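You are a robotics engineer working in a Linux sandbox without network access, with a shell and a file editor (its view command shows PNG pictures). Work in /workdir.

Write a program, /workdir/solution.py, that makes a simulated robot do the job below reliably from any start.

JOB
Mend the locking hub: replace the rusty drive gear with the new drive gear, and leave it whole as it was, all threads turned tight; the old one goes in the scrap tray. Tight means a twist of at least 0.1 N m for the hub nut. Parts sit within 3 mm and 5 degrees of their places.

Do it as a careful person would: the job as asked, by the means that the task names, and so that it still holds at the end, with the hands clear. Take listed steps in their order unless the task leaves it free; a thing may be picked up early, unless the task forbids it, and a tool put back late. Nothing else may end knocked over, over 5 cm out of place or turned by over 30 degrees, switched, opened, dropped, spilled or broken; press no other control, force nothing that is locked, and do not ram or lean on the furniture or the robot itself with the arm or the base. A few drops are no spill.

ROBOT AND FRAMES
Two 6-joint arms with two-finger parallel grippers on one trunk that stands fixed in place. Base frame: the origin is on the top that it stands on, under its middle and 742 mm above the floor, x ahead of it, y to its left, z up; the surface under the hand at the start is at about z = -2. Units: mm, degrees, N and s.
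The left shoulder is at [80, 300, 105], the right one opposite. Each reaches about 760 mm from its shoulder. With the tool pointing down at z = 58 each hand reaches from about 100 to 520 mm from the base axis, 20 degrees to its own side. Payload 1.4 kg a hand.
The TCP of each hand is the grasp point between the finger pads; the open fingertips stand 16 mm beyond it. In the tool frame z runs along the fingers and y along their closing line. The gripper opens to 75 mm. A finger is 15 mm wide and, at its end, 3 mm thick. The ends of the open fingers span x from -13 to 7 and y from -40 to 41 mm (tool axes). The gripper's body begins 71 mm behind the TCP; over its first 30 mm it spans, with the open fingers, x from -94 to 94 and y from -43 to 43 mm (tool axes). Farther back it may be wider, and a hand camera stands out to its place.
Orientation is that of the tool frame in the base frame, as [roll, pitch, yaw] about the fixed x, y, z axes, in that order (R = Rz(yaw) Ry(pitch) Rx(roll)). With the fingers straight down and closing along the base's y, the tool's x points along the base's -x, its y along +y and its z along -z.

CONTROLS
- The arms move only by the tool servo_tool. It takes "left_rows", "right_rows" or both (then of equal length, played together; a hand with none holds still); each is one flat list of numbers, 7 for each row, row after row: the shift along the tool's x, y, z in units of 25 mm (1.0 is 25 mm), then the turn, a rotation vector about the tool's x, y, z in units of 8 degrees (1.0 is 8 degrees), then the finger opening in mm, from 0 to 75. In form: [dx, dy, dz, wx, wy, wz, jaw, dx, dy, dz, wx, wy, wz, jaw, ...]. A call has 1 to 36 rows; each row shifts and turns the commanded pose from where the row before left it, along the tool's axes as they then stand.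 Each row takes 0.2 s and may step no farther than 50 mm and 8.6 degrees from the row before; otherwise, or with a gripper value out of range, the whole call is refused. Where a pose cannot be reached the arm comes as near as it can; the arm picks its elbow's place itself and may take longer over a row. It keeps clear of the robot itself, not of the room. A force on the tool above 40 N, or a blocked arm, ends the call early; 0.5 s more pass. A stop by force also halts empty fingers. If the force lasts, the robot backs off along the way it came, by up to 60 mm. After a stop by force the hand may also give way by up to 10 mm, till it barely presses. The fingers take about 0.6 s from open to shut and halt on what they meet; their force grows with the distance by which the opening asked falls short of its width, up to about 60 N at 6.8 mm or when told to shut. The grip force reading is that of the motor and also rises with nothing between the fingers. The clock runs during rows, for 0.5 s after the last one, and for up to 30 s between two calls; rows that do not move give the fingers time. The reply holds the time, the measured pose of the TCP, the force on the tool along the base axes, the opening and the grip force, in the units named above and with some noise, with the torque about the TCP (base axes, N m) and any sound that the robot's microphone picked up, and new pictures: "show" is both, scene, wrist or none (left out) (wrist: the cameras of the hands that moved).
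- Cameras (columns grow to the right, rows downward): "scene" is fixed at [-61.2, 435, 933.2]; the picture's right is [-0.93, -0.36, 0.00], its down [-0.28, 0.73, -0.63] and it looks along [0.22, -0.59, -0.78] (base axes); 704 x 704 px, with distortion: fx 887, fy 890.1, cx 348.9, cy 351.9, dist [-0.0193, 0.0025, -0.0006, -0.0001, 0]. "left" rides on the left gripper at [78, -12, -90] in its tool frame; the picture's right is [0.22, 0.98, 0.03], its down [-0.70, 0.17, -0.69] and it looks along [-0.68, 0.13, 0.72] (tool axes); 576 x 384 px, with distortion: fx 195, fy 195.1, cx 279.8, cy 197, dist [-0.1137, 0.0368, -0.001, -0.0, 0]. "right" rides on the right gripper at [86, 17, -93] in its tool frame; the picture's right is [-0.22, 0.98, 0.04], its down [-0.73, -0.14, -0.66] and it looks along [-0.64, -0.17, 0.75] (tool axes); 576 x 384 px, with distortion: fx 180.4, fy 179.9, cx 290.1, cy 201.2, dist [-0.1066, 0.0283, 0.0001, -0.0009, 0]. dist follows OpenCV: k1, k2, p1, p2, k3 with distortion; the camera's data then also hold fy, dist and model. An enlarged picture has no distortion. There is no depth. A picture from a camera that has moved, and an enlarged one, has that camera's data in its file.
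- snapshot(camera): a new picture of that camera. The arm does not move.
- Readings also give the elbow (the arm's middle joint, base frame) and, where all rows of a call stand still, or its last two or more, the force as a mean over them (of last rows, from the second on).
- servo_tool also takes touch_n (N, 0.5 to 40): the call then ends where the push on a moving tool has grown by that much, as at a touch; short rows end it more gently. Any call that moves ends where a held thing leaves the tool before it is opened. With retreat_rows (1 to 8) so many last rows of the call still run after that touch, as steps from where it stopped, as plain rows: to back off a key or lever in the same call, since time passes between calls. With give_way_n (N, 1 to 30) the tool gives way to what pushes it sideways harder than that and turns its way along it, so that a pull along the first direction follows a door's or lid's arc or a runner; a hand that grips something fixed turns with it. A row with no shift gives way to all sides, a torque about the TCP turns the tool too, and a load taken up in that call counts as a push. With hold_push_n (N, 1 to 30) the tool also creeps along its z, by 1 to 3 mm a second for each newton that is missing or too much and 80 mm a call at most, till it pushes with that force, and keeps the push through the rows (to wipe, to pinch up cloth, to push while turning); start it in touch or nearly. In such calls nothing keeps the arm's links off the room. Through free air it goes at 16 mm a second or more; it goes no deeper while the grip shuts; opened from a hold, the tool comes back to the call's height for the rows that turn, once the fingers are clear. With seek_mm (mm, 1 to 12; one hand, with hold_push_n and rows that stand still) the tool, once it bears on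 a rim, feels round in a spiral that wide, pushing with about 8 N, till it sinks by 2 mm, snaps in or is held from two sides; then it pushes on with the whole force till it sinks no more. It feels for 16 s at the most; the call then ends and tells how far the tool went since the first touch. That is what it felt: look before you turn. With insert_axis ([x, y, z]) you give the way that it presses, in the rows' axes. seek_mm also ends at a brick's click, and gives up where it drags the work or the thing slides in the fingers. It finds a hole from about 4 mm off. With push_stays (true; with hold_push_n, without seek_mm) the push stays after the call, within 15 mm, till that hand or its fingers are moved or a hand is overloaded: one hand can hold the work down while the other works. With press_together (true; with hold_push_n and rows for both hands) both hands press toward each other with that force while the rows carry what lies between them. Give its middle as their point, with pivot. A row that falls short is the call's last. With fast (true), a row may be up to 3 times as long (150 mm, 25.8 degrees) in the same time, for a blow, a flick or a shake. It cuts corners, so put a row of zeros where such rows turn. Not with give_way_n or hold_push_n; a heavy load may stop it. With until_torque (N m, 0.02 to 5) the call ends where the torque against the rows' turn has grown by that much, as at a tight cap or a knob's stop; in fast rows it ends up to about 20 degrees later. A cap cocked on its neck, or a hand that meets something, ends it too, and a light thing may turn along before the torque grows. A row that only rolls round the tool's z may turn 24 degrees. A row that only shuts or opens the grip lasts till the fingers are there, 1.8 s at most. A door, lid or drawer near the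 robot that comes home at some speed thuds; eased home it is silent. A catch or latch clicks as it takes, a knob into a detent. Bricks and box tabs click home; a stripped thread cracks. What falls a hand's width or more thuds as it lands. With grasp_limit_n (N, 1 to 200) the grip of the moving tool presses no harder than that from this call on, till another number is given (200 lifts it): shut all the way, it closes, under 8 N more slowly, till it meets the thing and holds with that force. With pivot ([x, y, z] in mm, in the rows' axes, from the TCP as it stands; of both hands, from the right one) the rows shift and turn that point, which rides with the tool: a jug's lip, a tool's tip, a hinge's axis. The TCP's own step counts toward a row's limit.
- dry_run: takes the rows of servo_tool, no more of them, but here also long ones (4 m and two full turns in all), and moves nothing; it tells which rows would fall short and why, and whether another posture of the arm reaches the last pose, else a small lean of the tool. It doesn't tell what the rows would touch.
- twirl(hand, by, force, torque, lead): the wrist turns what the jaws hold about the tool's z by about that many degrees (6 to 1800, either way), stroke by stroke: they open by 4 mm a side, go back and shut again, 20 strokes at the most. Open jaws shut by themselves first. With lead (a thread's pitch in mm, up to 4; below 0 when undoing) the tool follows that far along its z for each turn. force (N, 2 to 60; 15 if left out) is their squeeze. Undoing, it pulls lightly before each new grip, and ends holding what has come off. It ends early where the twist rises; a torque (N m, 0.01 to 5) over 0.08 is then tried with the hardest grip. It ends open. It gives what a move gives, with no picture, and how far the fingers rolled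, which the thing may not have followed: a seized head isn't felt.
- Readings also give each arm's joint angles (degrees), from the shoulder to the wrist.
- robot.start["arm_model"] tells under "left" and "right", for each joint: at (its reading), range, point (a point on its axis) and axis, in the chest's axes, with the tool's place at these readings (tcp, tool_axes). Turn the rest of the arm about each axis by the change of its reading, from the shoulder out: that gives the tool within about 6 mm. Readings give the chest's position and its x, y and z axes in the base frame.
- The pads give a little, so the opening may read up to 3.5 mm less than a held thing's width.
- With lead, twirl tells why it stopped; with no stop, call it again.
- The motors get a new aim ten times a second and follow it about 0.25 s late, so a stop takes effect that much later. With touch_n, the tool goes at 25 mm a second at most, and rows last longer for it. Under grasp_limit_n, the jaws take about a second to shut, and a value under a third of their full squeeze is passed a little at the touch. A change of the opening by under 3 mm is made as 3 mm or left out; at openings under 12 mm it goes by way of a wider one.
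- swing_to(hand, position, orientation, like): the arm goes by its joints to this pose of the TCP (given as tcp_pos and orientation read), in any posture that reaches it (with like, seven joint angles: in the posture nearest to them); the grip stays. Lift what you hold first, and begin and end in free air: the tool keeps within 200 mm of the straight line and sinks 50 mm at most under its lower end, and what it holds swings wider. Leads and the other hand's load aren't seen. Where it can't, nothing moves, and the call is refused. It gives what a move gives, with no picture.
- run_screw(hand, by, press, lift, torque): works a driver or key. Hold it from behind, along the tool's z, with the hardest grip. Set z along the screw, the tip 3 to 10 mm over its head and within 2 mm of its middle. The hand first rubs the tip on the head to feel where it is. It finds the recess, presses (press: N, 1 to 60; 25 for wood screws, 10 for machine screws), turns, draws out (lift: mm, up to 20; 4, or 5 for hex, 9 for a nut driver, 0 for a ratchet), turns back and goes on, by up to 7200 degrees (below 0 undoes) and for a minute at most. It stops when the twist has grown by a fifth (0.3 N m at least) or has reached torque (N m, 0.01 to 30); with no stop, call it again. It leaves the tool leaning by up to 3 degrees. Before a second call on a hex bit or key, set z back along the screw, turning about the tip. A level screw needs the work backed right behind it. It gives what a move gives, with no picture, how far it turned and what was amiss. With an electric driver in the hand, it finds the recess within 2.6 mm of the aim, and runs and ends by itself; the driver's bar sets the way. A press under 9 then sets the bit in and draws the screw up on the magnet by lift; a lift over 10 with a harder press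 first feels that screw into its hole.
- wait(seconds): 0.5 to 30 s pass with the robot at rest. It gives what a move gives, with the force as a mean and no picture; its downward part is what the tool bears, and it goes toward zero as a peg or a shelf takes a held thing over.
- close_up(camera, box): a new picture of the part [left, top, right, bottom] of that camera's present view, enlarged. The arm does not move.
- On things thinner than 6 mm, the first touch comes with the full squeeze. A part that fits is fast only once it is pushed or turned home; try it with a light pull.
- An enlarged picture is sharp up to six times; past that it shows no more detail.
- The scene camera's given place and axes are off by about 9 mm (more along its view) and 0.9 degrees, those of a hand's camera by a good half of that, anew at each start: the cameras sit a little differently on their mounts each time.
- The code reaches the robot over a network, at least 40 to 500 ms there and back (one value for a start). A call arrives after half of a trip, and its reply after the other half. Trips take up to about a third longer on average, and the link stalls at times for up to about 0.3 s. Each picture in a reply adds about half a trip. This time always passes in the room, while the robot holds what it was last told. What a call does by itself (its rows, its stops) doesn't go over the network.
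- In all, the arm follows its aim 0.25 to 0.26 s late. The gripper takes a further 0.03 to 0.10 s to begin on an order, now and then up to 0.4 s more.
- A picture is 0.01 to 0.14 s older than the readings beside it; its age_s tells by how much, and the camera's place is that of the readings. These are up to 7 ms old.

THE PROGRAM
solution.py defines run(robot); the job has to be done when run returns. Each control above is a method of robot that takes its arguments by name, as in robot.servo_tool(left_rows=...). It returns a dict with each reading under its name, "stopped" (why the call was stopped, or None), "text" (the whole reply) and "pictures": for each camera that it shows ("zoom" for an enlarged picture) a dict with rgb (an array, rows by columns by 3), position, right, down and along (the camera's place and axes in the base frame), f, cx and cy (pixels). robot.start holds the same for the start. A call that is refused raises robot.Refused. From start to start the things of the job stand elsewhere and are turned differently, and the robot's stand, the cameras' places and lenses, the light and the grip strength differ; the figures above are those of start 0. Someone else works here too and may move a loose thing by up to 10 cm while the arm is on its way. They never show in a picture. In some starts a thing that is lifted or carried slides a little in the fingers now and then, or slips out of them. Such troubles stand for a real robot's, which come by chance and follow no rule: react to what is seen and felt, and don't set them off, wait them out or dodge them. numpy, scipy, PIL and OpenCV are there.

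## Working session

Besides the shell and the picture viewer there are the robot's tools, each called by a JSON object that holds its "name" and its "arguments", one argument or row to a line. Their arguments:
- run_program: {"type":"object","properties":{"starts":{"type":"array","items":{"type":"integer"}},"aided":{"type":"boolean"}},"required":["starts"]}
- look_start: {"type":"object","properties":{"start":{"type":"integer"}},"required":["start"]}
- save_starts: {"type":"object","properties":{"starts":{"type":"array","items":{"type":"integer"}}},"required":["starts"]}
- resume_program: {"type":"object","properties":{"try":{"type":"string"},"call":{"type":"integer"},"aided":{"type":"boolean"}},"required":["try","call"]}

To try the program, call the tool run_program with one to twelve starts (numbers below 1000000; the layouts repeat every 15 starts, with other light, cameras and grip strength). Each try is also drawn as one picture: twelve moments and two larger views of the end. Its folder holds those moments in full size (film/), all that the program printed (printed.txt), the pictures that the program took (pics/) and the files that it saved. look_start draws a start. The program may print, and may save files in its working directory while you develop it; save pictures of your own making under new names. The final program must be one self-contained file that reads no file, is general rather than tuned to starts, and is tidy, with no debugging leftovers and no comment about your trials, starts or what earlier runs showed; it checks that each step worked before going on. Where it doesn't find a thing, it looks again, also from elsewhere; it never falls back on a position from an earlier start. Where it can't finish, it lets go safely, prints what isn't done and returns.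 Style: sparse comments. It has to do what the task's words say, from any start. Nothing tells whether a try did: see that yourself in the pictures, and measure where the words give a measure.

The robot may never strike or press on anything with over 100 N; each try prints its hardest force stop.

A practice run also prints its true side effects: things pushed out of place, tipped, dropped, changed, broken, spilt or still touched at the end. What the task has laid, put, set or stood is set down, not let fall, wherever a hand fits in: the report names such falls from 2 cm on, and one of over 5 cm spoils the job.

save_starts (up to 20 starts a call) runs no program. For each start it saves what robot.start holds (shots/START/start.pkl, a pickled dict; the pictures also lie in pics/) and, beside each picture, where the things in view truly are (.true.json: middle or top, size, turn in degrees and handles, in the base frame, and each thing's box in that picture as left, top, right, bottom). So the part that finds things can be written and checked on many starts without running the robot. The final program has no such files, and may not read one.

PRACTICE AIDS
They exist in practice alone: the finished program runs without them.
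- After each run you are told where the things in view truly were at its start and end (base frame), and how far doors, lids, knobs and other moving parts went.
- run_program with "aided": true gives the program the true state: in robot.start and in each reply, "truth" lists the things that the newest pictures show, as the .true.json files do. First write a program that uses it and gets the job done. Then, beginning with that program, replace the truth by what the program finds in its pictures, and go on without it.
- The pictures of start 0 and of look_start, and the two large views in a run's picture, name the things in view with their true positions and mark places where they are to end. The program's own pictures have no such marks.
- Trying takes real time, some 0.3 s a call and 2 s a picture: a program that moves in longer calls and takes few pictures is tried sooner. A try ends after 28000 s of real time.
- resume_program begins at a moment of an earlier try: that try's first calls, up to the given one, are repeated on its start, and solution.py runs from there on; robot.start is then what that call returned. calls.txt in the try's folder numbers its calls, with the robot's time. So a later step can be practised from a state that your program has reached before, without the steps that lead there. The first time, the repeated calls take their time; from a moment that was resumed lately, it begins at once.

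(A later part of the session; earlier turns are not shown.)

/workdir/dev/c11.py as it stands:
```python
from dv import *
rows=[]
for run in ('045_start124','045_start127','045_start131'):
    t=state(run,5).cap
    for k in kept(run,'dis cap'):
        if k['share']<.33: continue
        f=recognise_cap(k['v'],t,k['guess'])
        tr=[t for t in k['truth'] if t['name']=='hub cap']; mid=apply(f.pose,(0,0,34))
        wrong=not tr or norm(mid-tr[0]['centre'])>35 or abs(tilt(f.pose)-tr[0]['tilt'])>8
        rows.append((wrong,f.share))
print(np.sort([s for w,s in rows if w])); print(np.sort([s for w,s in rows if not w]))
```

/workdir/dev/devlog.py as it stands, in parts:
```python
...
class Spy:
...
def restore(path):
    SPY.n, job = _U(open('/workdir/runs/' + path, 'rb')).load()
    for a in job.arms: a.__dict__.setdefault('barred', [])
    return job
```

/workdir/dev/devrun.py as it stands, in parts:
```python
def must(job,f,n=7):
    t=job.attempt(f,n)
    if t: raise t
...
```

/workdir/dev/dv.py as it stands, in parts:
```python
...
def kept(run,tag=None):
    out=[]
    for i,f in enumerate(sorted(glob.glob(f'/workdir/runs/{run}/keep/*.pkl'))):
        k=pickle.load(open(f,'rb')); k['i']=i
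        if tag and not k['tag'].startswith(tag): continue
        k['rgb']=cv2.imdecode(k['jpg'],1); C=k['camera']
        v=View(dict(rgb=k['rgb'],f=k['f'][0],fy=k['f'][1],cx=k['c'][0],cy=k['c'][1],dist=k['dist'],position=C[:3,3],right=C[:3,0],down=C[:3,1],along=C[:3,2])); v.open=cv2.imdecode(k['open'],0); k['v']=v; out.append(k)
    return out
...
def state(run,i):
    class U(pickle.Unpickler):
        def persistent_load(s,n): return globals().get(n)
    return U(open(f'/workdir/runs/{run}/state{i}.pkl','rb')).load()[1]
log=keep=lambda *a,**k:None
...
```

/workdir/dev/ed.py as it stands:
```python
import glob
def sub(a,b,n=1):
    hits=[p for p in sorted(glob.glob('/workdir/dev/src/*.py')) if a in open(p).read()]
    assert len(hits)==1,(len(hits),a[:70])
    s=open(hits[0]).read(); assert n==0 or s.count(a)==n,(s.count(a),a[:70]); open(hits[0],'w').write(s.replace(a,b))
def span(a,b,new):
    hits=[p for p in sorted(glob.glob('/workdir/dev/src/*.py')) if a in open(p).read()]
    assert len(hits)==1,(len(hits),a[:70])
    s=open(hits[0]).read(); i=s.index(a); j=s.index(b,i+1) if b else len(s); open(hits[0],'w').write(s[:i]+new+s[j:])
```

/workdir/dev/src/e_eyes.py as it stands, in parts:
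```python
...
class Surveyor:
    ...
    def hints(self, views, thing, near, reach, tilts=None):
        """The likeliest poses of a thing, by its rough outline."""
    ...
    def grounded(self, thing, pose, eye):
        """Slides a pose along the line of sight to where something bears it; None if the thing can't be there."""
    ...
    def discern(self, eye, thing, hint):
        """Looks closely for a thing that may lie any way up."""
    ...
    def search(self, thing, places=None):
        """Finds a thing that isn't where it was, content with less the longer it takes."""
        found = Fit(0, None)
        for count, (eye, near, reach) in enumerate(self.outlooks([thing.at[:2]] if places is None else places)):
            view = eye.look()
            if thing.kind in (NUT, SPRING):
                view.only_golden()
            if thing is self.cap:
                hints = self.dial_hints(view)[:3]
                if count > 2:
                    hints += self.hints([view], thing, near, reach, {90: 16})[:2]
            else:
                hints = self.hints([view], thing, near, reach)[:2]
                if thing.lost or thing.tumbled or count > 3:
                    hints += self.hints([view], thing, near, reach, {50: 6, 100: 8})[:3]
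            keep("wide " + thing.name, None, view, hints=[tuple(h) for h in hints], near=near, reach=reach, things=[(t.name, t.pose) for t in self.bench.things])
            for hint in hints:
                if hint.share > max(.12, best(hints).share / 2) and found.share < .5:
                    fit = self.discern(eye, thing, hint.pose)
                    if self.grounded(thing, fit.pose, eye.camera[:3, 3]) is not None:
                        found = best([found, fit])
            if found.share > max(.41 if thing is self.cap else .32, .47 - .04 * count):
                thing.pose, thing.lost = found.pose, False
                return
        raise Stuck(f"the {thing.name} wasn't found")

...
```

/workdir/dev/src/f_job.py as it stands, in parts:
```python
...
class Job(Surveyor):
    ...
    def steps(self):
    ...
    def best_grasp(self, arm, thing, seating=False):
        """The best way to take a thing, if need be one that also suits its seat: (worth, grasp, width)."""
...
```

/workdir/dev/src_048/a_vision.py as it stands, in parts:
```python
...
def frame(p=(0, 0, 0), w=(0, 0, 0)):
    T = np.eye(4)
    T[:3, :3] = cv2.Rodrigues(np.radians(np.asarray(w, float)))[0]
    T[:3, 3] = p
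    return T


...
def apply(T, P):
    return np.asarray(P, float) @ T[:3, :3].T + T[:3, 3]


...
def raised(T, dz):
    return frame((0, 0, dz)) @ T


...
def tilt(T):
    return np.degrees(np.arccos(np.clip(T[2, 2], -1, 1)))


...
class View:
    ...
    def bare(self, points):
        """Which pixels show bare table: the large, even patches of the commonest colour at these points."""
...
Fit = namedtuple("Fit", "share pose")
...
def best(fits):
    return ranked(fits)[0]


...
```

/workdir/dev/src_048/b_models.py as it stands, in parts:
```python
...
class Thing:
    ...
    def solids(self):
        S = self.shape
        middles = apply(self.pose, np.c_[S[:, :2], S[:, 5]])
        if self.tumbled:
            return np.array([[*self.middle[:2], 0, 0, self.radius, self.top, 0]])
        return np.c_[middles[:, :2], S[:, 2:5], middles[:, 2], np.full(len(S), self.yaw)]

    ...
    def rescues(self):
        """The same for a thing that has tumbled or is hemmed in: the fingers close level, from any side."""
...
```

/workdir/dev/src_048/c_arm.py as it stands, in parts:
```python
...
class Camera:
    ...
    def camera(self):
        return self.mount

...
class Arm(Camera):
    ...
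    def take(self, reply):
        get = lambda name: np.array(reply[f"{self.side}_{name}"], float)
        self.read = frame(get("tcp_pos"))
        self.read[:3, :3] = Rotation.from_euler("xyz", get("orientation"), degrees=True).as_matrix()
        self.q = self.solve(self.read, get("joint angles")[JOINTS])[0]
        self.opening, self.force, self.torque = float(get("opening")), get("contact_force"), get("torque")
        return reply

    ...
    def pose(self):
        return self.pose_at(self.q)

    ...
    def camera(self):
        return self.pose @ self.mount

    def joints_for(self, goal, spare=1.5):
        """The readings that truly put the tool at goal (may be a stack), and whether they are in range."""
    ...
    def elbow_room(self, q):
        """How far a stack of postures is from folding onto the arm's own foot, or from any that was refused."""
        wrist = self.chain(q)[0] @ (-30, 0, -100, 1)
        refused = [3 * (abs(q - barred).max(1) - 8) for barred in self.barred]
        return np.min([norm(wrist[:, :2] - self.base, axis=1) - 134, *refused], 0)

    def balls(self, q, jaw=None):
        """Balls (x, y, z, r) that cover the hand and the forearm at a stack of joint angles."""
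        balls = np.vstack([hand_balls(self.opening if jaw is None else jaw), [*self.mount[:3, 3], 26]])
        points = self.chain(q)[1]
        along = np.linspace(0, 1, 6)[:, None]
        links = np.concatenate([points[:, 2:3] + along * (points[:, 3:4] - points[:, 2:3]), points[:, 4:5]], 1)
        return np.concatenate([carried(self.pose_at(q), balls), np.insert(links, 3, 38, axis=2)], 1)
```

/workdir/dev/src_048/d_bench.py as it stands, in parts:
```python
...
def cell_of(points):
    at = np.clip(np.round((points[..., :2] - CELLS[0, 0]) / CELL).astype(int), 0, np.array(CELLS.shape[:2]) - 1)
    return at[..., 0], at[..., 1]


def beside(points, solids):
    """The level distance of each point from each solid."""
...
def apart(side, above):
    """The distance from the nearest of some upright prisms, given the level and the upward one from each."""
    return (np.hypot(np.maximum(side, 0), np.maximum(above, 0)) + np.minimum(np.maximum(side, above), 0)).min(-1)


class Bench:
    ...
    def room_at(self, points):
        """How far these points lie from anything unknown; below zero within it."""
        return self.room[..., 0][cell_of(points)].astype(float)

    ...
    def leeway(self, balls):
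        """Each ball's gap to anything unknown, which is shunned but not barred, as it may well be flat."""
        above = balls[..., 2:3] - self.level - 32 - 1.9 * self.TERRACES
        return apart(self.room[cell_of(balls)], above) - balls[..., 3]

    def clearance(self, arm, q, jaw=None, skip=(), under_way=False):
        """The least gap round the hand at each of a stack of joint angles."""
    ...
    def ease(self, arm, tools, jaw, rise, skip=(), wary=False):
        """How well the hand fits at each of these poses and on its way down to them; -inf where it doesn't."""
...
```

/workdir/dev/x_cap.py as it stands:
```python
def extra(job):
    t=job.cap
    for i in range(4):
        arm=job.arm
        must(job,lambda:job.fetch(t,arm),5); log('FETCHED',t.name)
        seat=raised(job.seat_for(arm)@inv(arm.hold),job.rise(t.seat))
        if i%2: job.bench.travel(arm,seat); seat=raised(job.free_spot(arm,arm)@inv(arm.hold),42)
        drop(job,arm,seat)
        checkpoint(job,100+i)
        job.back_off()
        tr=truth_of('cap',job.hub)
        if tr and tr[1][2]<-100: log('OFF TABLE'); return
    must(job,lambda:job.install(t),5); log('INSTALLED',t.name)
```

```bash
cd /workdir/dev; cat > e2.py <<'E'
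from ed import *
sub('''                if count > 2:
                    hints += self.hints([view], thing, near, reach, {90: 16})[:2]
''','''                outlines = self.hints([view], thing, near, reach, {90: 12, 205: 9}) if count else []
                hints += outlines[:1] + [fit for fit in outlines[1:] if bench.bare[cell_of(fit.pose[:3, 3])]][:2]
''')
sub('''        found = Fit(0, None)
        for count, (eye''','''        bench, found = self.bench, Fit(0, None)
        for count, (eye''')
sub('''                    fit = self.discern(eye, thing, hint.pose)
                    if self.grounded(thing, fit.pose, eye.camera[:3, 3]) is not None:
                        found = best([found, fit])
''','''                    share, pose = self.discern(eye, thing, hint.pose)
                    if self.grounded(thing, pose, eye.camera[:3, 3]) is not None:
                        on_unknown = np.clip(-bench.room_at(pose[:3, 3]) / 30, 0, 1) * (thing in bench.things)
                        found = best([found, Fit(share - .1 * on_unknown, pose)])
''')
E
python3 e2.py; cat > x_4005.py <<'E'
def run(robot):
    global SPY
    SPY=Spy(robot); job=restore('050_start4005/state10.pkl'); SPY.n=553
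    for a in job.arms: a.take(robot.start); a.aim=a.meant=a.q; a.jaw=a.opening
    job.nuts[2].pose[:2,3]=(189,-540); job.cap.pose=frame(job.arm.pose[:3,3]-(0,0,60)); job.cap.lost=True
    try:
        for i,(what,f) in enumerate(job.steps()):
            if i==10: must(job,f,3)
    except Exception:
        log(traceback.format_exc()); print(what,traceback.format_exc()[-200:])
E
./mk None 99 x_4005.py; python3 c11.py
```

```text
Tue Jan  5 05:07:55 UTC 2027
[0.15 0.15 0.17 0.17 0.18 0.19 0.2  0.2  0.21 0.23 0.23 0.23 0.25 0.25 0.26 0.26 0.27 0.27 0.28 0.29 0.29 0.32 0.33 0.35 0.39]
[0.43 0.49 0.5  0.5  0.5  0.51 0.51 0.51 0.52 0.53 0.54 0.55 0.56 0.57 0.58 0.62 0.62 0.63 0.63 0.63 0.64 0.67 0.7 ]
```

{"name": "resume_program", "arguments": {
  "try": "049_start4005",
  "call": 553,
  "aided": true
}}

```text
start 4005: the program ran to its end; ended at 1077 s after 126 calls; force stops 0; side effects: none; picture: runs/051_start4005/film.png
truly, at the start (base frame, mm): new drive gear middle [131.0, -8.0, 8.0], turned -134.0 degrees; hub cap middle [184.0, -167.0, 83.0], turned -95.0 degrees; hub nut middle [211.0, -169.0, 106.0], turned -41.0 degrees; hub nut middle [161.0, -134.0, 105.0], turned -137.0 degrees; hub nut middle [156.0, -195.0, 105.0], turned -49.0 degrees; scrap top [239.0, -418.0, 2.0], turned -100.0 degrees; brake cleaner can middle [576.0, 336.0, 91.0], turned -70.0 degrees; leaflet middle [492.0, -107.0, 128.0], turned -90.0 degrees; scrap tray middle [239.0, -418.0, 13.0], turned -100.0 degrees; washer rest middle [306.0, -22.0, 10.0], turned -119.0 degrees; oxygen sensor box middle [787.0, 283.0, 27.0], turned 107.0 degrees
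truly, at the end (base frame, mm): hub cap middle [183.0, -167.0, 83.0], turned -95.0 degrees; hub nut middle [122.0, -539.0, 3.0], turned -166.0 degrees; hub nut middle [315.0, -253.0, 3.0], turned 111.0 degrees; hub nut middle [184.0, -540.0, 3.0], turned 87.0 degrees; washer rest middle [306.0, -22.0, 10.0], turned -119.0 degrees; scrap tray middle [239.0, -408.0, 13.0], turned -101.0 degrees; leaflet middle [492.0, -107.0, 128.0], turned -90.0 degrees; brake cleaner can cap middle [576.0, 336.0, 179.0], turned -70.0 degrees; brake cleaner can middle [576.0, 336.0, 91.0], turned -70.0 degrees
```

```bash
cd /workdir/dev; grep -v '^   #' ../runs/051_start4005/log.txt | cut -c1-190; grep -n '!!' ../runs/051_start4005/log.txt | cut -c1-300; cat ../runs/051_start4005/printed.txt
```

```text
discern cap right 0.16 [ 269.43 -495.38   62.35] [ 259.58 -494.97   63.88] 89.68 ('T', [232.0, -608.0, 27.0], -103.0, 156)
discern cap right 0.51 [ 243.07 -603.97   38.75] [ 243.29 -610.91   37.75] 156.55 ('T', [232.0, -608.0, 27.0], -103.0, 156)
inspect cap right 0.49 [-2.72 -1.85 -2.5  -0.05  0.02 -0.38]
inspect cap right 0.49 [ 1.48 -0.9   0.55  0.25  0.46  0.11]
picked cap 18.2 19.07
inspect cap right 0.13 [-1.58 -4.81  1.45  0.39 -1.55 -1.4 ]
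inspect cap right 0.48 [ 8.47 -5.79 -1.03 -7.4  -9.81 -8.53]
park cap [  81.01 -592.6 ] 0
inspect cap right 0.49 [-0.07  0.2   0.06  0.18  0.21  0.04]
lowered 5.88
discern cap right 0.3 [  47.44 -579.38   30.35] [  65.62 -586.58   38.1 ] 89.71 ('T', [42.0, -590.0, 23.0], 78.0, 90)
discern cap right 0.55 [  44.29 -588.79   30.35] [  45.9  -583.9    37.31] 88.83 ('T', [42.0, -590.0, 23.0], 78.0, 90)
inspect cap right 0.56 [-0.12  0.16 -3.12  0.54  0.32  0.12]
inspect cap right 0.57 [ 0.05 -0.13 -1.09 -0.16  0.23 -0.04]
picked cap 18.2 19.07
inspect cap right 0.57 [-0.18  0.45  0.16  0.39 -0.26  0.05]
park cap [ 300.67 -629.87] 0
inspect cap right 0.55 [ 0.03 -0.04 -0.05 -0.    0.07 -0.02]
lowered 3.13
discern cap right 0.53 [ 295.3  -635.75   35.14] [ 295.22 -632.79   40.83] 0.98 ('T', [292.0, -641.0, 30.0], -155.0, 0)
inspect cap right 0.56 [ 1.38  0.11 -0.08  0.05 -0.72  0.17]
inspect cap right 0.5 [-0.83  0.77  0.29 -0.11  0.17  0.67]
picked cap 11.2 11.44
TROUBLE Stuck('the cap slipped out of the fingers') [('install', 1773), ('fetch', 1709), ('pick', 1558), ('lift', 1567), ('move', 856), ('follow', 818), ('play', 839)]
discern cap right 0.59 [ 272.38 -627.82   35.14] [ 269.51 -629.58   40.18] 1.46 ('T', [267.0, -638.0, 30.0], -147.0, 0)
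inspect cap right 0.57 [ 0.16 -0.71  0.46  0.03 -0.02  0.08]
inspect cap right 0.51 [-0.33 -0.26 -0.05 -0.19  0.22  0.52]
picked cap 11.2 11.44
inspect cap right 0.55 [-0.02  0.94  1.01  0.22  0.12 -0.11]
behold right 0.9 0.88 [-0.63  2.93  0.42  0.42 -0.11  0.01]
inspect cap right 0.59 [-0.4   0.1  -3.79  0.27  0.27  0.21]
over seat [ 0.6  -6.59 61.67 -0.75  0.3   0.11] ('T', [184.0, -173.0, 144.0], -95.0, 1)
behold right 0.9 0.89 [ 0.56  0.06 -0.04  0.02 -0.04 -0.01]
inspect cap right 0.59 [-0.02  0.13 -0.08  0.03  0.03 -0.04]
over seat [-1.43  0.8  65.62 -0.16  0.03  0.24] ('T', [182.0, -165.0, 148.0], -94.0, 0)
behold right 0.9 0.89 [-0.23 -0.02  0.15 -0.01  0.05  0.01]
inspect cap right 0.59 [-0.05  0.17 -0.04  0.11  0.06 -0.03]
over seat [-0.44  0.12 62.13 -0.07  0.23  0.07] ('T', [184.0, -166.0, 145.0], -95.0, 0)
lowered 0.18
behold right 0.85 0.82 [ 0.54 -0.44  0.01 -0.16 -0.01 -0.08]
inspect cap right 0.53 [-0.38 -0.16  0.18  0.07  0.04  0.27]
seated [-0.38 -0.16  0.18  0.07  0.04  0.27] ('T', [183.0, -167.0, 83.0], -95.0, 0)
41:   #581 se r 6  t=945 p=58.4,-590.8,118.2 o=176.0,-35.9,173.4 F=-0.6,0.5,-0.7 T=-0.01,-0.02,0.02 j=30.0 g=0.0 !!  right hand out of reach, approached as far as the arm can: row 5 (row 5: joint 4 at its end (1 is at the shoulder); short by 5.0 mm and 0.0 degrees)
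104:   #622 se r 9  t=1018 p=288.3,-634.3,109.1 o=179.1,20.5,-151.2 F=-1.0,2.3,-0.9 T=0.0,0.02,-0.01 j=0.0 g=45.9 !! stopped in row 9 (right hand): the held thing left the tool; the commanded pose is now the measured one stopped in row 9 (right hand): the held thing left the tool; the commanded pose
```

```bash
cd /workdir/dev; ./mk None 6 x_drop.py x_cap.py; df -h /workdir | tail -1
```

```text
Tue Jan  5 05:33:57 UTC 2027
/dev/vda        252G   33G   49G  40% /
```

{"name": "run_program", "arguments": {
  "starts": [161,163,166,168,172],
  "aided": true
}}

```text
start 161: the program ran to its end; ended at 1276 s after 625 calls; force stops 0; side effects: none; picture: runs/052_start161/film.png
truly, at the start (base frame, mm): new drive gear middle [234.0, 269.0, 4.0], turned -85.0 degrees; hub cap middle [199.0, 136.0, 77.0], turned -99.0 degrees; hub nut middle [226.0, 132.0, 98.0], turned -142.0 degrees; hub nut middle [179.0, 170.0, 97.0], turned -99.0 degrees; hub nut middle [170.0, 111.0, 99.0], turned 58.0 degrees; scrap top [135.0, -133.0, -2.0], turned -110.0 degrees; washer rest middle [322.0, 268.0, 6.0], turned -73.0 degrees; wheel studs box middle [484.0, -395.0, 18.0], turned -66.0 degrees; leaflet middle [469.0, 136.0, 128.0], turned -101.0 degrees; headlamp bulb box middle [667.0, -396.0, 51.0], turned 118.0 degrees; scrap tray middle [135.0, -133.0, 9.0], turned -110.0 degrees; headlamp bulb box middle [695.0, -536.0, 51.0], turned 80.0 degrees; brake cleaner can middle [692.0, 583.0, 100.0], turned -131.0 degrees; brake cleaner can cap middle [692.0, 583.0, 200.0], turned -131.0 degrees
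truly, at the end (base frame, mm): new drive gear middle [208.0, 319.0, 4.0], turned -118.0 degrees; hub cap middle [199.0, 137.0, 77.0], turned -99.0 degrees; hub nut middle [300.0, 381.0, -1.0], turned -130.0 degrees; hub nut middle [240.0, 441.0, -1.0], turned 152.0 degrees; hub nut middle [217.0, 490.0, -1.0], turned -99.0 degrees; scrap top [135.0, -133.0, -2.0], turned -110.0 degrees; washer rest middle [342.0, 270.0, 6.0], turned -94.0 degrees; leaflet middle [473.0, 135.0, 128.0], turned -101.0 degrees; wheel studs box middle [484.0, -395.0, 18.0], turned -66.0 degrees; scrap tray middle [135.0, -133.0, 9.0], turned -110.0 degrees

start 163: the program ran to its end; ended at 1445 s after 674 calls; force stops 0; side effects: none; picture: runs/052_start163/film.png
truly, at the start (base frame, mm): new drive gear middle [137.0, 112.0, 10.0], turned -106.0 degrees; hub cap middle [191.0, -122.0, 84.0], turned -86.0 degrees; hub nut middle [218.0, -120.0, 106.0], turned -108.0 degrees; hub nut middle [164.0, -93.0, 106.0], turned -47.0 degrees; hub nut middle [168.0, -154.0, 104.0], turned -86.0 degrees; leaflet middle [491.0, -197.0, 125.0], turned -77.0 degrees; scrap tray middle [239.0, -365.0, 14.0], turned -73.0 degrees; brake cleaner can middle [495.0, 495.0, 104.0], turned -132.0 degrees; brake cleaner can cap middle [495.0, 495.0, 203.0], turned -132.0 degrees; washer rest middle [290.0, 43.0, 12.0], turned 90.0 degrees; wheel studs box middle [585.0, -587.0, 25.0], turned -53.0 degrees; oxygen sensor box middle [739.0, 476.0, 30.0], turned 32.0 degrees
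truly, at the end (base frame, mm): new drive gear middle [137.0, 112.0, 10.0], turned -106.0 degrees; hub cap middle [191.0, -122.0, 84.0], turned -86.0 degrees; hub nut middle [169.0, -530.0, 5.0], turned 142.0 degrees; hub nut middle [275.0, -494.0, 5.0], turned 70.0 degrees; scrap top [236.0, -380.0, 4.0], turned -75.0 degrees; washer rest middle [290.0, 43.0, 12.0], turned 90.0 degrees; brake cleaner can middle [495.0, 495.0, 104.0], turned -132.0 degrees; scrap tray middle [236.0, -380.0, 14.0], turned -75.0 degrees; leaflet middle [498.0, -196.0, 125.0], turned -75.0 degrees

start 166: the program ran to its end; ended at 2148 s after 858 calls; force stops 0; side effects: none; picture: runs/052_start166/film.png
truly, at the start (base frame, mm): new drive gear middle [203.0, -135.0, 6.0], turned 111.0 degrees; hub cap middle [134.0, 50.0, 86.0], turned 82.0 degrees; hub nut middle [105.0, 54.0, 109.0], turned 142.0 degrees; hub nut middle [156.0, 14.0, 107.0], turned 82.0 degrees; hub nut middle [165.0, 78.0, 108.0], turned -47.0 degrees; scrap top [250.0, 434.0, -1.0], turned 105.0 degrees; scrap tray middle [250.0, 434.0, 9.0], turned 105.0 degrees; washer rest middle [9.0, -175.0, 8.0], turned 32.0 degrees
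truly, at the end (base frame, mm): bronze washer middle [142.0, 48.0, 53.0], turned 82.0 degrees; new drive gear middle [203.0, -135.0, 6.0], turned 111.0 degrees; return spring middle [142.0, 48.0, 85.0], turned 82.0 degrees; hub cap middle [134.0, 50.0, 86.0], turned 82.0 degrees; hub nut middle [301.0, 153.0, 3.0], turned 87.0 degrees; hub nut middle [288.0, 275.0, 1.0], turned 144.0 degrees; hub nut middle [252.0, 142.0, 1.0], turned -85.0 degrees; rusty drive gear middle [142.0, 48.0, 66.0], turned 112.0 degrees; scrap top [248.0, 447.0, -1.0], turned 99.0 degrees; leaflet middle [-168.0, 43.0, 123.0], turned 88.0 degrees
solution.py:296: RuntimeWarning: invalid value encountered in divide
  score = (across * np.where(tone == ANY, across, abs(across)) - along ** 2 / 2) @ E[:, 6] / E[:, 6].sum()

start 168: the program ran to its end; ended at 1325 s after 640 calls; force stops 0; side effects: none; picture: runs/052_start168/film.png
truly, at the start (base frame, mm): new drive gear middle [-31.0, 105.0, 8.0], turned -101.0 degrees; hub cap middle [173.0, -36.0, 92.0], turned -80.0 degrees; hub nut middle [204.0, -31.0, 117.0], turned 115.0 degrees; hub nut middle [139.0, -7.0, 117.0], turned 3.0 degrees; hub nut middle [151.0, -75.0, 116.0], turned 11.0 degrees; scrap top [267.0, -374.0, 0.0], turned -35.0 degrees; scrap tray middle [267.0, -374.0, 10.0], turned -35.0 degrees; washer rest middle [237.0, 207.0, 10.0], turned -111.0 degrees; brake cleaner can middle [455.0, 524.0, 95.0], turned -26.0 degrees; brake cleaner can cap middle [455.0, 524.0, 188.0], turned -26.0 degrees; leaflet middle [471.0, 7.0, 127.0], turned -76.0 degrees; wheel studs box middle [656.0, -433.0, 21.0], turned -66.0 degrees
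truly, at the end (base frame, mm): new drive gear middle [151.0, 120.0, 8.0], turned -107.0 degrees; hub cap middle [173.0, -36.0, 92.0], turned -80.0 degrees; hub nut middle [291.0, -183.0, 2.0], turned 177.0 degrees; hub nut middle [193.0, -519.0, 2.0], turned 31.0 degrees; hub nut middle [344.0, -256.0, 2.0], turned 109.0 degrees; scrap top [231.0, -382.0, 0.0], turned -44.0 degrees; brake cleaner can cap middle [455.0, 524.0, 188.0], turned -26.0 degrees; washer rest middle [237.0, 207.0, 10.0], turned -111.0 degrees; brake cleaner can middle [455.0, 524.0, 95.0], turned -26.0 degrees; leaflet middle [506.0, 28.0, 127.0], turned -66.0 degrees; scrap tray middle [231.0, -382.0, 11.0], turned -44.0 degrees

start 172: the program ran to its end; ended at 807 s after 393 calls; force stops 0; side effects: none; picture: runs/052_start172/film.png
truly, at the start (base frame, mm): new drive gear middle [52.0, 112.0, 6.0], turned -116.0 degrees; hub cap middle [191.0, -65.0, 87.0], turned -90.0 degrees; hub nut middle [220.0, -65.0, 110.0], turned 106.0 degrees; hub nut middle [163.0, -32.0, 111.0], turned 30.0 degrees; hub nut middle [163.0, -98.0, 112.0], turned -115.0 degrees; scrap top [167.0, -488.0, -1.0], turned -96.0 degrees; leaflet middle [445.0, -171.0, 136.0], turned -102.0 degrees; brake cleaner can middle [554.0, 438.0, 92.0], turned -104.0 degrees; brake cleaner can cap middle [554.0, 438.0, 183.0], turned -104.0 degrees; washer rest middle [283.0, 98.0, 8.0], turned -116.0 degrees; scrap tray middle [167.0, -488.0, 8.0], turned -96.0 degrees; wheel studs box middle [536.0, -609.0, 21.0], turned -126.0 degrees; oxygen sensor box middle [797.0, 466.0, 26.0], turned 84.0 degrees
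truly, at the end (base frame, mm): bronze washer middle [182.0, -65.0, 54.0], turned -90.0 degrees; new drive gear middle [52.0, 112.0, 6.0], turned -116.0 degrees; return spring middle [182.0, -65.0, 86.0], turned -90.0 degrees; hub cap middle [148.0, -309.0, 22.0], turned -153.0 degrees; hub nut middle [269.0, -226.0, 1.0], turned -111.0 degrees; hub nut middle [320.0, -451.0, 1.0], turned 118.0 degrees; hub nut middle [208.0, -215.0, 1.0], turned 142.0 degrees; rusty drive gear middle [182.0, -65.0, 67.0], turned -60.0 degrees; scrap top [167.0, -488.0, -1.0], turned -96.0 degrees; scrap tray middle [167.0, -488.0, 8.0], turned -96.0 degrees; leaflet middle [445.0, -171.0, 136.0], turned -102.0 degrees; brake cleaner can cap middle [554.0, 438.0, 183.0], turned -104.0 degrees; brake cleaner can middle [554.0, 438.0, 92.0], turned -104.0 degrees; washer rest middle [283.0, 98.0, 8.0], turned -116.0 degrees; wheel studs box middle [536.0, -609.0, 21.0], turned -126.0 degrees
taking the spring out ^^^^^^^^^^^^^^^^^^^^^^^^^^^^^^^^^^^^^^^^^^^^^^^^^^
  File "solution.py", line 1099, in route
    raise Stuck("there is no clear way for the hand")
<run_path>.Stuck: there is no clear way for the hand
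```

```bash
cd /workdir/dev; for s in 161 163 166 168 172; do echo "== $s"; grep -E 'DROP|TROUBLE|FETCHED|INSTALLED|OFF TABLE|GIVEUP' ../runs/052_start$s/log.txt | cut -c1-170; done; sed -n '/step 5 begins/,$p' ../runs/052_start172/log.txt | grep -v '^   #' | cut -c1-190 | head -50
```

```text
== 161
FETCHED cap
DROP cap [244. 217. 150.] hub [190.27 139.73   0.27] ('T', [274.0, 268.0, 30.0], -100.0, 90)
FETCHED cap
DROP cap [260. 284. 155.] hub [190.27 139.73   0.27] ('T', [278.0, 454.0, 27.0], -93.0, 141)
FETCHED cap
DROP cap [254. 237. 169.] hub [190.27 139.73   0.27] ('T', [325.0, 183.0, 30.0], 74.0, 90)
FETCHED cap
DROP cap [187. 454. 167.] hub [190.27 139.73   0.27] ('T', [118.0, 480.0, 18.0], -17.0, 90)
INSTALLED cap
== 163
FETCHED cap
DROP cap [ 388. -393.  182.] hub [ 183.07 -120.19    5.03] ('T', [277.0, -451.0, 29.0], -19.0, 152)
FETCHED cap
DROP cap [ 272. -165.  156.] hub [ 183.07 -120.19    5.03] ('T', [465.0, -528.0, 24.0], 113.0, 90)
FETCHED cap
DROP cap [ 239. -172.  172.] hub [ 183.07 -120.19    5.03] ('T', [162.0, -281.0, 24.0], 28.0, 90)
FETCHED cap
DROP cap [ 355. -269.  147.] hub [ 183.07 -120.19    5.03] ('T', [420.0, -466.0, 34.0], -166.0, 141)
INSTALLED cap
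== 166
TROUBLE Stuck('the cap slipped out of the fingers') [('remove', 1724), ('park', 1679), ('travel', 1115), ('go', 1109), ('lead', 1105), ('follow', 818), ('play', 839)]
FETCHED cap
DROP cap [305. 289. 177.] hub [152.21  51.46  -1.2 ] ('T', [306.0, 234.0, 21.0], 60.0, 90)
FETCHED cap
DROP cap [262. 263. 169.] hub [152.21  51.46  -1.2 ] ('T', [156.0, 244.0, 31.0], 16.0, 141)
FETCHED cap
DROP cap [252.  -3. 152.] hub [152.21  51.46  -1.2 ] ('T', [303.0, -25.0, 30.0], 122.0, 0)
FETCHED cap
DROP cap [244. 212. 170.] hub [152.21  51.46  -1.2 ] ('T', [199.0, 478.0, 34.0], 66.0, 0)
INSTALLED cap
== 168
FETCHED cap
DROP cap [158. -41. 167.] hub [158.68 -36.46   3.17] ('T', [417.0, -323.0, 33.0], -114.0, 0)
FETCHED cap
DROP cap [ 204. -448.  159.] hub [158.68 -36.46   3.17] ('T', [195.0, -387.0, 33.0], 61.0, 81)
FETCHED cap
DROP cap [ 338. -194.  164.] hub [158.68 -36.46   3.17] ('T', [397.0, -302.0, 33.0], -93.0, 0)
FETCHED cap
DROP cap [ 301. -394.  128.] hub [158.68 -36.46   3.17] ('T', [450.0, -192.0, 24.0], -178.0, 90)
INSTALLED cap
== 172
TROUBLE Stuck('the nut slipped out of the fingers') [('remove', 1724), ('park', 1690), ('set_down', 1620), ('lower', 1609), ('press', 860), ('move', 856), ('follow', 818)
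FETCHED cap
DROP cap [ 249. -355.  168.] hub [178.52 -66.55   0.21] ('T', [148.0, -309.0, 22.0], -153.0, 90)
TROUBLE Stuck('there is no clear way for the hand') [('fetch', 1707), ('bring', 1702), ('pick', 1532), ('travel', 1115), ('go', 1109), ('lead', 1105), ('route', 1099)]
TROUBLE Stuck('there is no clear way for the hand') [('fetch', 1707), ('bring', 1702), ('pick', 1532), ('travel', 1115), ('go', 1109), ('lead', 1105), ('route', 1099)]
TROUBLE Stuck('there is no clear way for the hand') [('fetch', 1707), ('bring', 1702), ('pick', 1532), ('travel', 1115), ('go', 1109), ('lead', 1105), ('route', 1099)]
TROUBLE Stuck('there is no clear way for the hand') [('fetch', 1707), ('bring', 1702), ('pick', 1532), ('travel', 1115), ('go', 1109), ('lead', 1105), ('route', 1099)]
TROUBLE Stuck('there is no clear way for the hand') [('fetch', 1707), ('bring', 1702), ('pick', 1532), ('travel', 1115), ('go', 1109), ('lead', 1105), ('route', 1099)]
    must(job,lambda:job.fetch(t,arm),5); log('FETCHED',t.name)
    must(job,lambda:job.fetch(t,arm),5); log('FETCHED',t.name)
=== step GIVEUP
=== step 5 begins after call 338 cpu 41 rss 264
behold right 0.87 0.85 [-2.78  0.78  0.91 -0.01  0.27 -0.02]
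inspect cap right 0.57 [ 0.09  0.01  0.12  0.09 -0.09  0.1 ]
inspect cap right 0.58 [-0.29  0.02  0.09 -0.04  0.09 -0.15]
picked cap 12.2 12.4
inspect cap right 0.63 [ 0.27  0.6  -0.37  0.67 -0.29  0.12]
park cap [ 332. -552.] 0
inspect cap right 0.61 [ 0.15  0.38 -0.18  0.14 -0.05 -0.19]
lowered -0.02
inspect cap right 0.56 [ 0.58 -0.44 -0.32 -0.01 -1.25  0.35]
=== step 6 begins after call 360 cpu 47 rss 264
inspect cap right 0.57 [-0.55  0.06 -0.5  -0.01 -0.11  0.1 ]
inspect cap right 0.55 [ 1.32 -0.32 -0.29 -0.13 -0.02  0.07]
picked cap 12.2 12.4
inspect cap right 0.19 [ 0.11 -6.02 -0.26  1.41 -0.19  0.17]
inspect cap right 0.63 [  0.18  -5.71 -12.53   0.97  -0.16  -0.04]
FETCHED cap
DROP cap [ 249. -355.  168.] hub [178.52 -66.55   0.21] ('T', [148.0, -309.0, 22.0], -153.0, 90)
=== step 100 begins after call 376 cpu 53 rss 264
discern cap right 0.3 [ 353.78 -339.4    29.12] [ 355.79 -340.13   22.49] 91.17 ('T', [148.0, -309.0, 22.0], -153.0, 90)
discern cap right 0.27 [784.19  98.24  38.23] [795.38 112.41  40.42] 150.06 ('T', [148.0, -309.0, 22.0], -153.0, 90)
discern cap right 0.26 [ 408.59 -202.71   29.12] [ 407.51 -212.58   37.01] 85.91 ('T', [148.0, -309.0, 22.0], -153.0, 90)
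discern cap right 0.23 [ 360.87 -307.23   29.12] [ 359.14 -304.58   30.56] 90.01 ('T', [148.0, -309.0, 22.0], -153.0, 90)
discern cap right 0.22 [ 404.97 -215.82   29.12] [ 382.45 -237.9    42.54] 121.27 ('T', [148.0, -309.0, 22.0], -153.0, 90)
discern cap right 0.47 [ 677.06 -439.59   38.23] [ 680.42 -442.65   51.71] 147.26 ('T', [148.0, -309.0, 22.0], -153.0, 90)
discern cap right 0.21 [ 363.46 -339.34   38.23] [ 358.43 -332.38   50.2 ] 137.5 ('T', [148.0, -309.0, 22.0], -153.0, 90)
discern cap right 0.14 [ 187.09 -353.8    38.23] [ 192.04 -371.75   36.26] 109.71 ('T', [148.0, -309.0, 22.0], -153.0, 90)
discern cap right 0.12 [ 255.43 -465.79   70.23] [ 264.15 -444.17   70.84] 149.11 ('T', [148.0, -309.0, 22.0], -153.0, 90)
discern cap right 0.57 [ 148.37 -308.67   29.12] [ 145.93 -310.51   29.14] 89.3 ('T', [148.0, -309.0, 22.0], -153.0, 90)
TROUBLE Stuck('there is no clear way for the hand') [('fetch', 1707), ('bring', 1702), ('pick', 1532), ('travel', 1115), ('go', 1109), ('lead', 1105), ('route', 1099)]
TROUBLE Stuck('there is no clear way for the hand') [('fetch', 1707), ('bring', 1702), ('pick', 1532), ('travel', 1115), ('go', 1109), ('lead', 1105), ('route', 1099)]
TROUBLE Stuck('there is no clear way for the hand') [('fetch', 1707), ('bring', 1702), ('pick', 1532), ('travel', 1115), ('go', 1109), ('lead', 1105), ('route', 1099)]
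TROUBLE Stuck('there is no clear way for the hand') [('fetch', 1707), ('bring', 1702), ('pick', 1532), ('travel', 1115), ('go', 1109), ('lead', 1105), ('route', 1099)]
TROUBLE Stuck('there is no clear way for the hand') [('fetch', 1707), ('bring', 1702), ('pick', 1532), ('travel', 1115), ('go', 1109), ('lead', 1105), ('route', 1099)]
Traceback (most recent call last):
  File "solution.py", line 2053, in run
    if 'extra' in globals(): extra(job)
                             ~~~~~^^^^^
  File "solution.py", line 2095, in extra
    must(job,lambda:job.fetch(t,arm),5); log('FETCHED',t.name)
    ~~~~^^^^^^^^^^^^^^^^^^^^^^^^^^^^^^^
  File "solution.py", line 2040, in must
    if t: raise t
          ^^^^^^^
  File "solution.py", line 1960, in attempt
    action()
    ~~~~~~^^
  File "solution.py", line 2095, in <lambda>
    must(job,lambda:job.fetch(t,arm),5); log('FETCHED',t.name)
                    ~~~~~~~~~^^^^^^^
```

View /workdir/runs/052_start172/film.png

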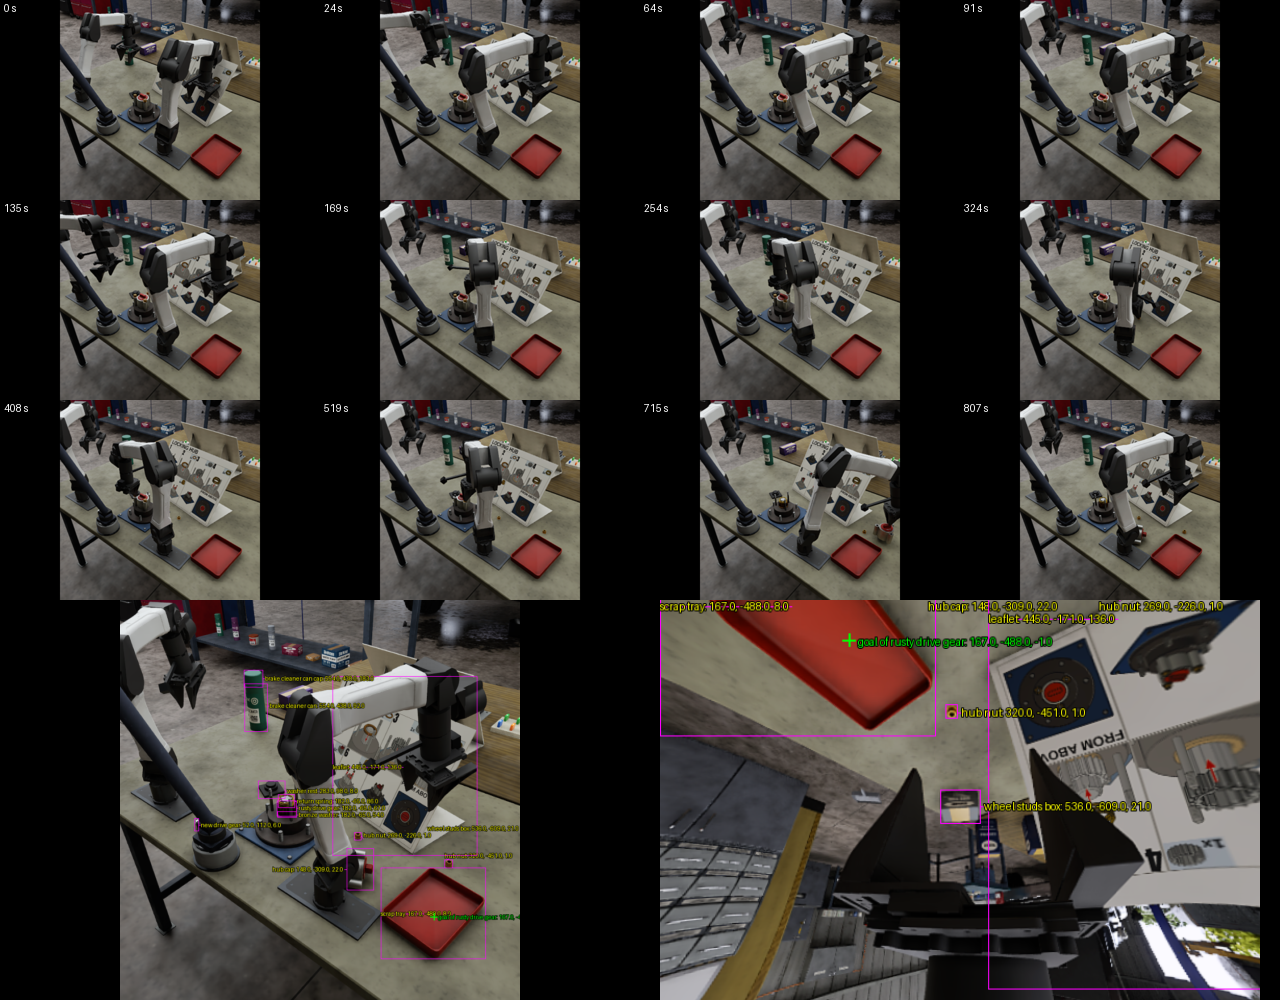

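```bash
cd /workdir/dev; cat > c18.py <<'E'
from dv import *
run='052_start172'; job=state(run,100); b=job.bench; cap=job.cap; arm=job.arm
K=kept(run,'dis cap')
for k in K:
    if k['share']>.4:
        p=k['fit']; eye=k['camera'][:3,3]; ray=np.c_[np.linspace(apply(p,(0,0,34)),eye,30),np.zeros(30)]
        print(k['share'],b.room_at(p[:3,3]),job.grounded(cap,p,eye) is not None,b.leeway(ray).min())
cap.pose=K[-1]['fit']; cap.lost=False
w,g,width=job.best_grasp(arm,cap); T=cap.pose@g; print(w,T,cap.top,cap.pose)
for dz in (0,42,60,80):
    q,f=arm.joints_for(raised(T,dz),spare=-1); print(dz,q,f,b.clearance(arm,q[None],width+14,under_way=True),b.clearance(arm,q[None],width+14,[cap],under_way=True),arm.elbow_room(q[None]))
print(sorted([round(m+b.ease(arm,(cap.pose@g)[None],w+14,42,[cap])[0],0) for g,w,m in cap.rescues()])[::-1][:20])
for r in ('052_start161','052_start163','052_start166','052_start168'):
    job=state(r,100); b=job.bench
    for k in kept(r,'dis cap'):
        if k['share']>.36:
            p=k['fit']; eye=k['camera'][:3,3]; mid=apply(p,(0,0,34)); ray=np.c_[np.linspace(mid,eye,30),np.zeros(30)]
            tr=[t for t in k['truth'] if t['name']=='hub cap']; wrong=not tr or norm(mid-tr[0]['centre'])>35 or abs(tilt(p)-tr[0]['tilt'])>8
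            lw=b.leeway(ray).min()
            if wrong or lw<5: print(r,'WRONG'*wrong,round(k['share'],2),mid.round(),b.room_at(p[:3,3]),round(lw))
E
python3 c18.py
```

```text
0.46634795062025625 -32.0 True -52.71875
0.5658169651296802 160.625 True 108.55100611906205Traceback (most recent call last):
  File "/workdir/dev/c18.py", line 9, in <module>
    w,g,width=job.best_grasp(arm,cap); T=cap.pose@g; print(w,T,cap.top,cap.pose)
                                         ~~~~~~~~^~
ValueError: matmul: Input operand 1 does not have enough dimensions (has 0, gufunc core with signature (n?,k),(k,m?)->(n?,m?) requires 1)
```

```bash
cd /workdir/dev; sed -i 's/^cap.pose=K\[-1\]\[.fit.\]; cap.lost=False/cap.pose=K[-1]["fit"]; cap.lost=False; arm=b.other(arm); job.arm.q=b.perch(job.arm,-25,0)/' c18.py; python3 c18.py
```

```text
0.46634795062025625 -32.0 True -52.71875
0.5658169651296802 160.625 True 108.55100611906205
-367.90208067059933 [[  -0.51    0.86    0.02  135.02]
 [   0.65    0.41   -0.64 -275.01]
 [  -0.56   -0.31   -0.77   76.57]
 [   0.      0.      0.      1.  ]] 77.63355749542691 [[  -0.8     0.41    0.43  130.83]
 [  -0.39    0.18   -0.9  -278.79]
 [  -0.45   -0.89    0.01   28.71]
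 [   0.      0.      0.      1.  ]]
0 [79.   43.98 60.23 34.31 85.11 23.48] True [-16.68] [3.38] [404.49]
42 [78.98 44.85 49.13 44.54 85.09 23.47] True [-0.29] [-0.29] [403.69]
60 [78.97 46.3  42.38 49.85 85.09 23.46] True [-9.88] [-9.88] [403.33]
80 [78.96 49.66 31.44 57.42 85.08 23.45] True [-15.11] [-15.11] [402.89]
[np.float64(-368.0), np.float64(-inf), np.float64(-inf), np.float64(-inf), np.float64(-inf), np.float64(-inf), np.float64(-inf), np.float64(-inf), np.float64(-inf), np.float64(-inf), np.float64(-inf), np.float64(-inf), np.float64(-inf), np.float64(-inf), np.float64(-inf), np.float64(-inf), np.float64(-inf), np.float64(-inf), np.float64(-inf), np.float64(-inf)]Traceback (most recent call last):
  File "/workdir/dev/c18.py", line 20, in <module>
    if wrong or lw<5: print(r,'WRONG'*wrong,round(k['share'],2),mid.round(),b.room_at(p[:3,3]),round(lw))
                              ~~~~~~~^~~~~~
TypeError: can't multiply sequence by non-int of type 'numpy.bool'
```

```bash
cd /workdir/dev; cat > c19.py <<'E'
from dv import *
run='052_start172'; job=state(run,100); b=job.bench; cap=job.cap; arm=job.arm
cap.pose=kept(run,'dis cap')[-1]['fit']; cap.lost=False; print(arm.limits.T,arm.base)
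G=cap.rescues(); T=cap.pose@np.array([g for g,_,_ in G]); print(len(G))
lo,f1=arm.joints_for(T,3); hi,f2=arm.joints_for(raised(T,42),.5); f=f1&f2; print(f1.sum(),f2.sum(),f.sum())
er=np.minimum(arm.elbow_room(lo),arm.elbow_room(hi)); S=b.solids([cap]); B=arm.balls(lo,33); gp=(apart(beside(B,S),B[...,2:3]-S[:,5])-B[...,3]).min(-1)
for i in np.argsort(-np.minimum(er,gp))[:25]: print(f1[i],f2[i],lo[i].round(),hi[i].round(),er[i].round(),gp[i].round())
print()
for i in np.flatnonzero(f)[np.argsort(-np.minimum(er,gp)[f])[:8]]: print(lo[i].round(),hi[i].round(),er[i].round(),gp[i].round())
E
python3 c19.py; sed -i "s/'WRONG'\*wrong/'WRONG'*bool(wrong)/" c18.py; python3 c18.py | grep 052_
```

```text
[[-148.  -88.    2.  -88.    2. -118.]
 [ 173.  118.  175.   88.  178.  118.]] [  60. -300.]
94
68 17 17
True False [-32.   5. 130.  82.  84.  35.] [-32.   0. 124.  93.  84.  35.] 32.0 13.0
True False [-27.  -3. 131.  81.  86.  40.] [-27.  -6. 124.  92.  86.  40.] 25.0 13.0
True False [-21.  -9. 132.  80.  90.  45.] [-21. -12. 124.  91.  90.  45.] 17.0 13.0
True False [-41.  -1. 134.  79.  76.  18.] [-41.  -5. 127.  90.  76.  18.] 19.0 12.0
True False [-38. -11. 135.  78.  78.  22.] [-38. -14. 128.  88.  78.  22.] 9.0 12.0
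True False [-14. -16. 133.  80.  94.  51.] [-14. -17. 125.  90.  94.  51.] 9.0 12.0
True False [-29.   2. 134.  82.  82.  37.] [-29.  -3. 127.  92.  82.  37.] 17.0 7.0
True False [-23.  -6. 134.  81.  85.  43.] [-23.  -9. 127.  92.  85.  43.] 12.0 6.0
False False [ -13.  -11.  132.   93.   72. -130.] [ -14.  -13.  124.  104.   73. -130.] 5.0 13.0
True False [-17. -13. 135.  81.  88.  49.] [-17. -15. 127.  91.  88.  49.] 5.0 6.0
True False [-38.  -5. 137.  79.  75.  20.] [-38.  -9. 131.  90.  75.  20.] 4.0 5.0
True False [ -6. -21. 134.  80.  99.  59.] [ -6. -22. 125.  90.  99.  59.] 1.0 12.0
True False [ -9. -18. 135.  81.  92.  56.] [ -9. -20. 127.  91.  92.  56.] -2.0 6.0
False False [  -5.  -17.  133.   91.   75. -121.] [  -5.  -18.  124.  101.   75. -121.] -2.0 13.0
True True [-34. -20. 137.  77.  81.  27.] [-34. -22. 128.  87.  81.  27.] -3.0 9.0
False False [  -8.  -14.  134.   93.   69. -126.] [  -8.  -16.  126.  103.   69. -126.] -4.0 7.0
True False [-35. -15. 139.  78.  77.  25.] [-35. -18. 131.  89.  77.  25.] -6.0 2.0
True False [  5. -25. 135.  81. 104.  68.] [  5. -25. 126.  90. 104.  68.] -7.0 8.0
True False [ 74.  -5. 140.  81. 102. -45.] [ 74. -10. 133.  93. 102. -45.] -7.0 4.0
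True False [  1. -23. 136.  81.  97.  65.] [  1. -24. 126.  91.  97.  65.] -8.0 6.0
False False [   5.  -22.  135.   88.   79. -111.] [   5.  -23.  125.   98.   79. -111.] -9.0 13.0
False False [   2.  -20.  135.   90.   72. -116.] [   2.  -21.  126.  100.   72. -116.] -10.0 7.0
True False [ 67. -12. 139.  82.  99. -52.] [ 67. -16. 132.  93.  99. -52.] -10.0 4.0
True False [ 16. -26. 136.  82. 110.  79.] [ 16. -27. 127.  92. 110.  79.] -13.0 5.0
True False [ 12. -26. 136.  83. 103.  75.] [ 12. -26. 127.  92. 103.  75.] -13.0 4.0

[-34. -20. 137.  77.  81.  27.] [-34. -22. 128.  87.  81.  27.] -3.0 9.0
[-29. -29. 138.  76.  84.  34.] [-29. -29. 129.  86.  84.  34.] -15.0 2.0
[-52. -24. 141.  76.  69.   5.] [-52. -26. 132.  86.  69.   5.] -18.0 1.0
[-21. -38. 140.  76.  90.  42.] [-21. -36. 130.  84.  90.  42.] -27.0 -4.0
[-24. -33. 140.  78.  84.  39.] [-24. -33. 131.  87.  84.  39.] -28.0 -10.0
[-52. -35. 143.  76.  70.   9.] [-52. -35. 133.  85.  70.   9.] -34.0 -7.0
[ -9. -44. 141.  76.  97.  54.] [ -9. -42. 131.  84.  97.  54.] -38.0 -10.0
[-13. -41. 141.  78.  90.  49.] [-13. -40. 131.  86.  90.  49.] -39.0 -14.0
052_start161  0.38 [106. 487.  29.] 36.78125 4
052_start161  0.38 [105. 487.  28.] 36.78125 4
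052_start161  0.38 [105. 487.  28.] 36.78125 4
052_start163 WRONG 0.4 [381. 739.  38.] -192.75 -136
052_start168  0.56 [ 431. -188.   27.] -17.578125 -12
```

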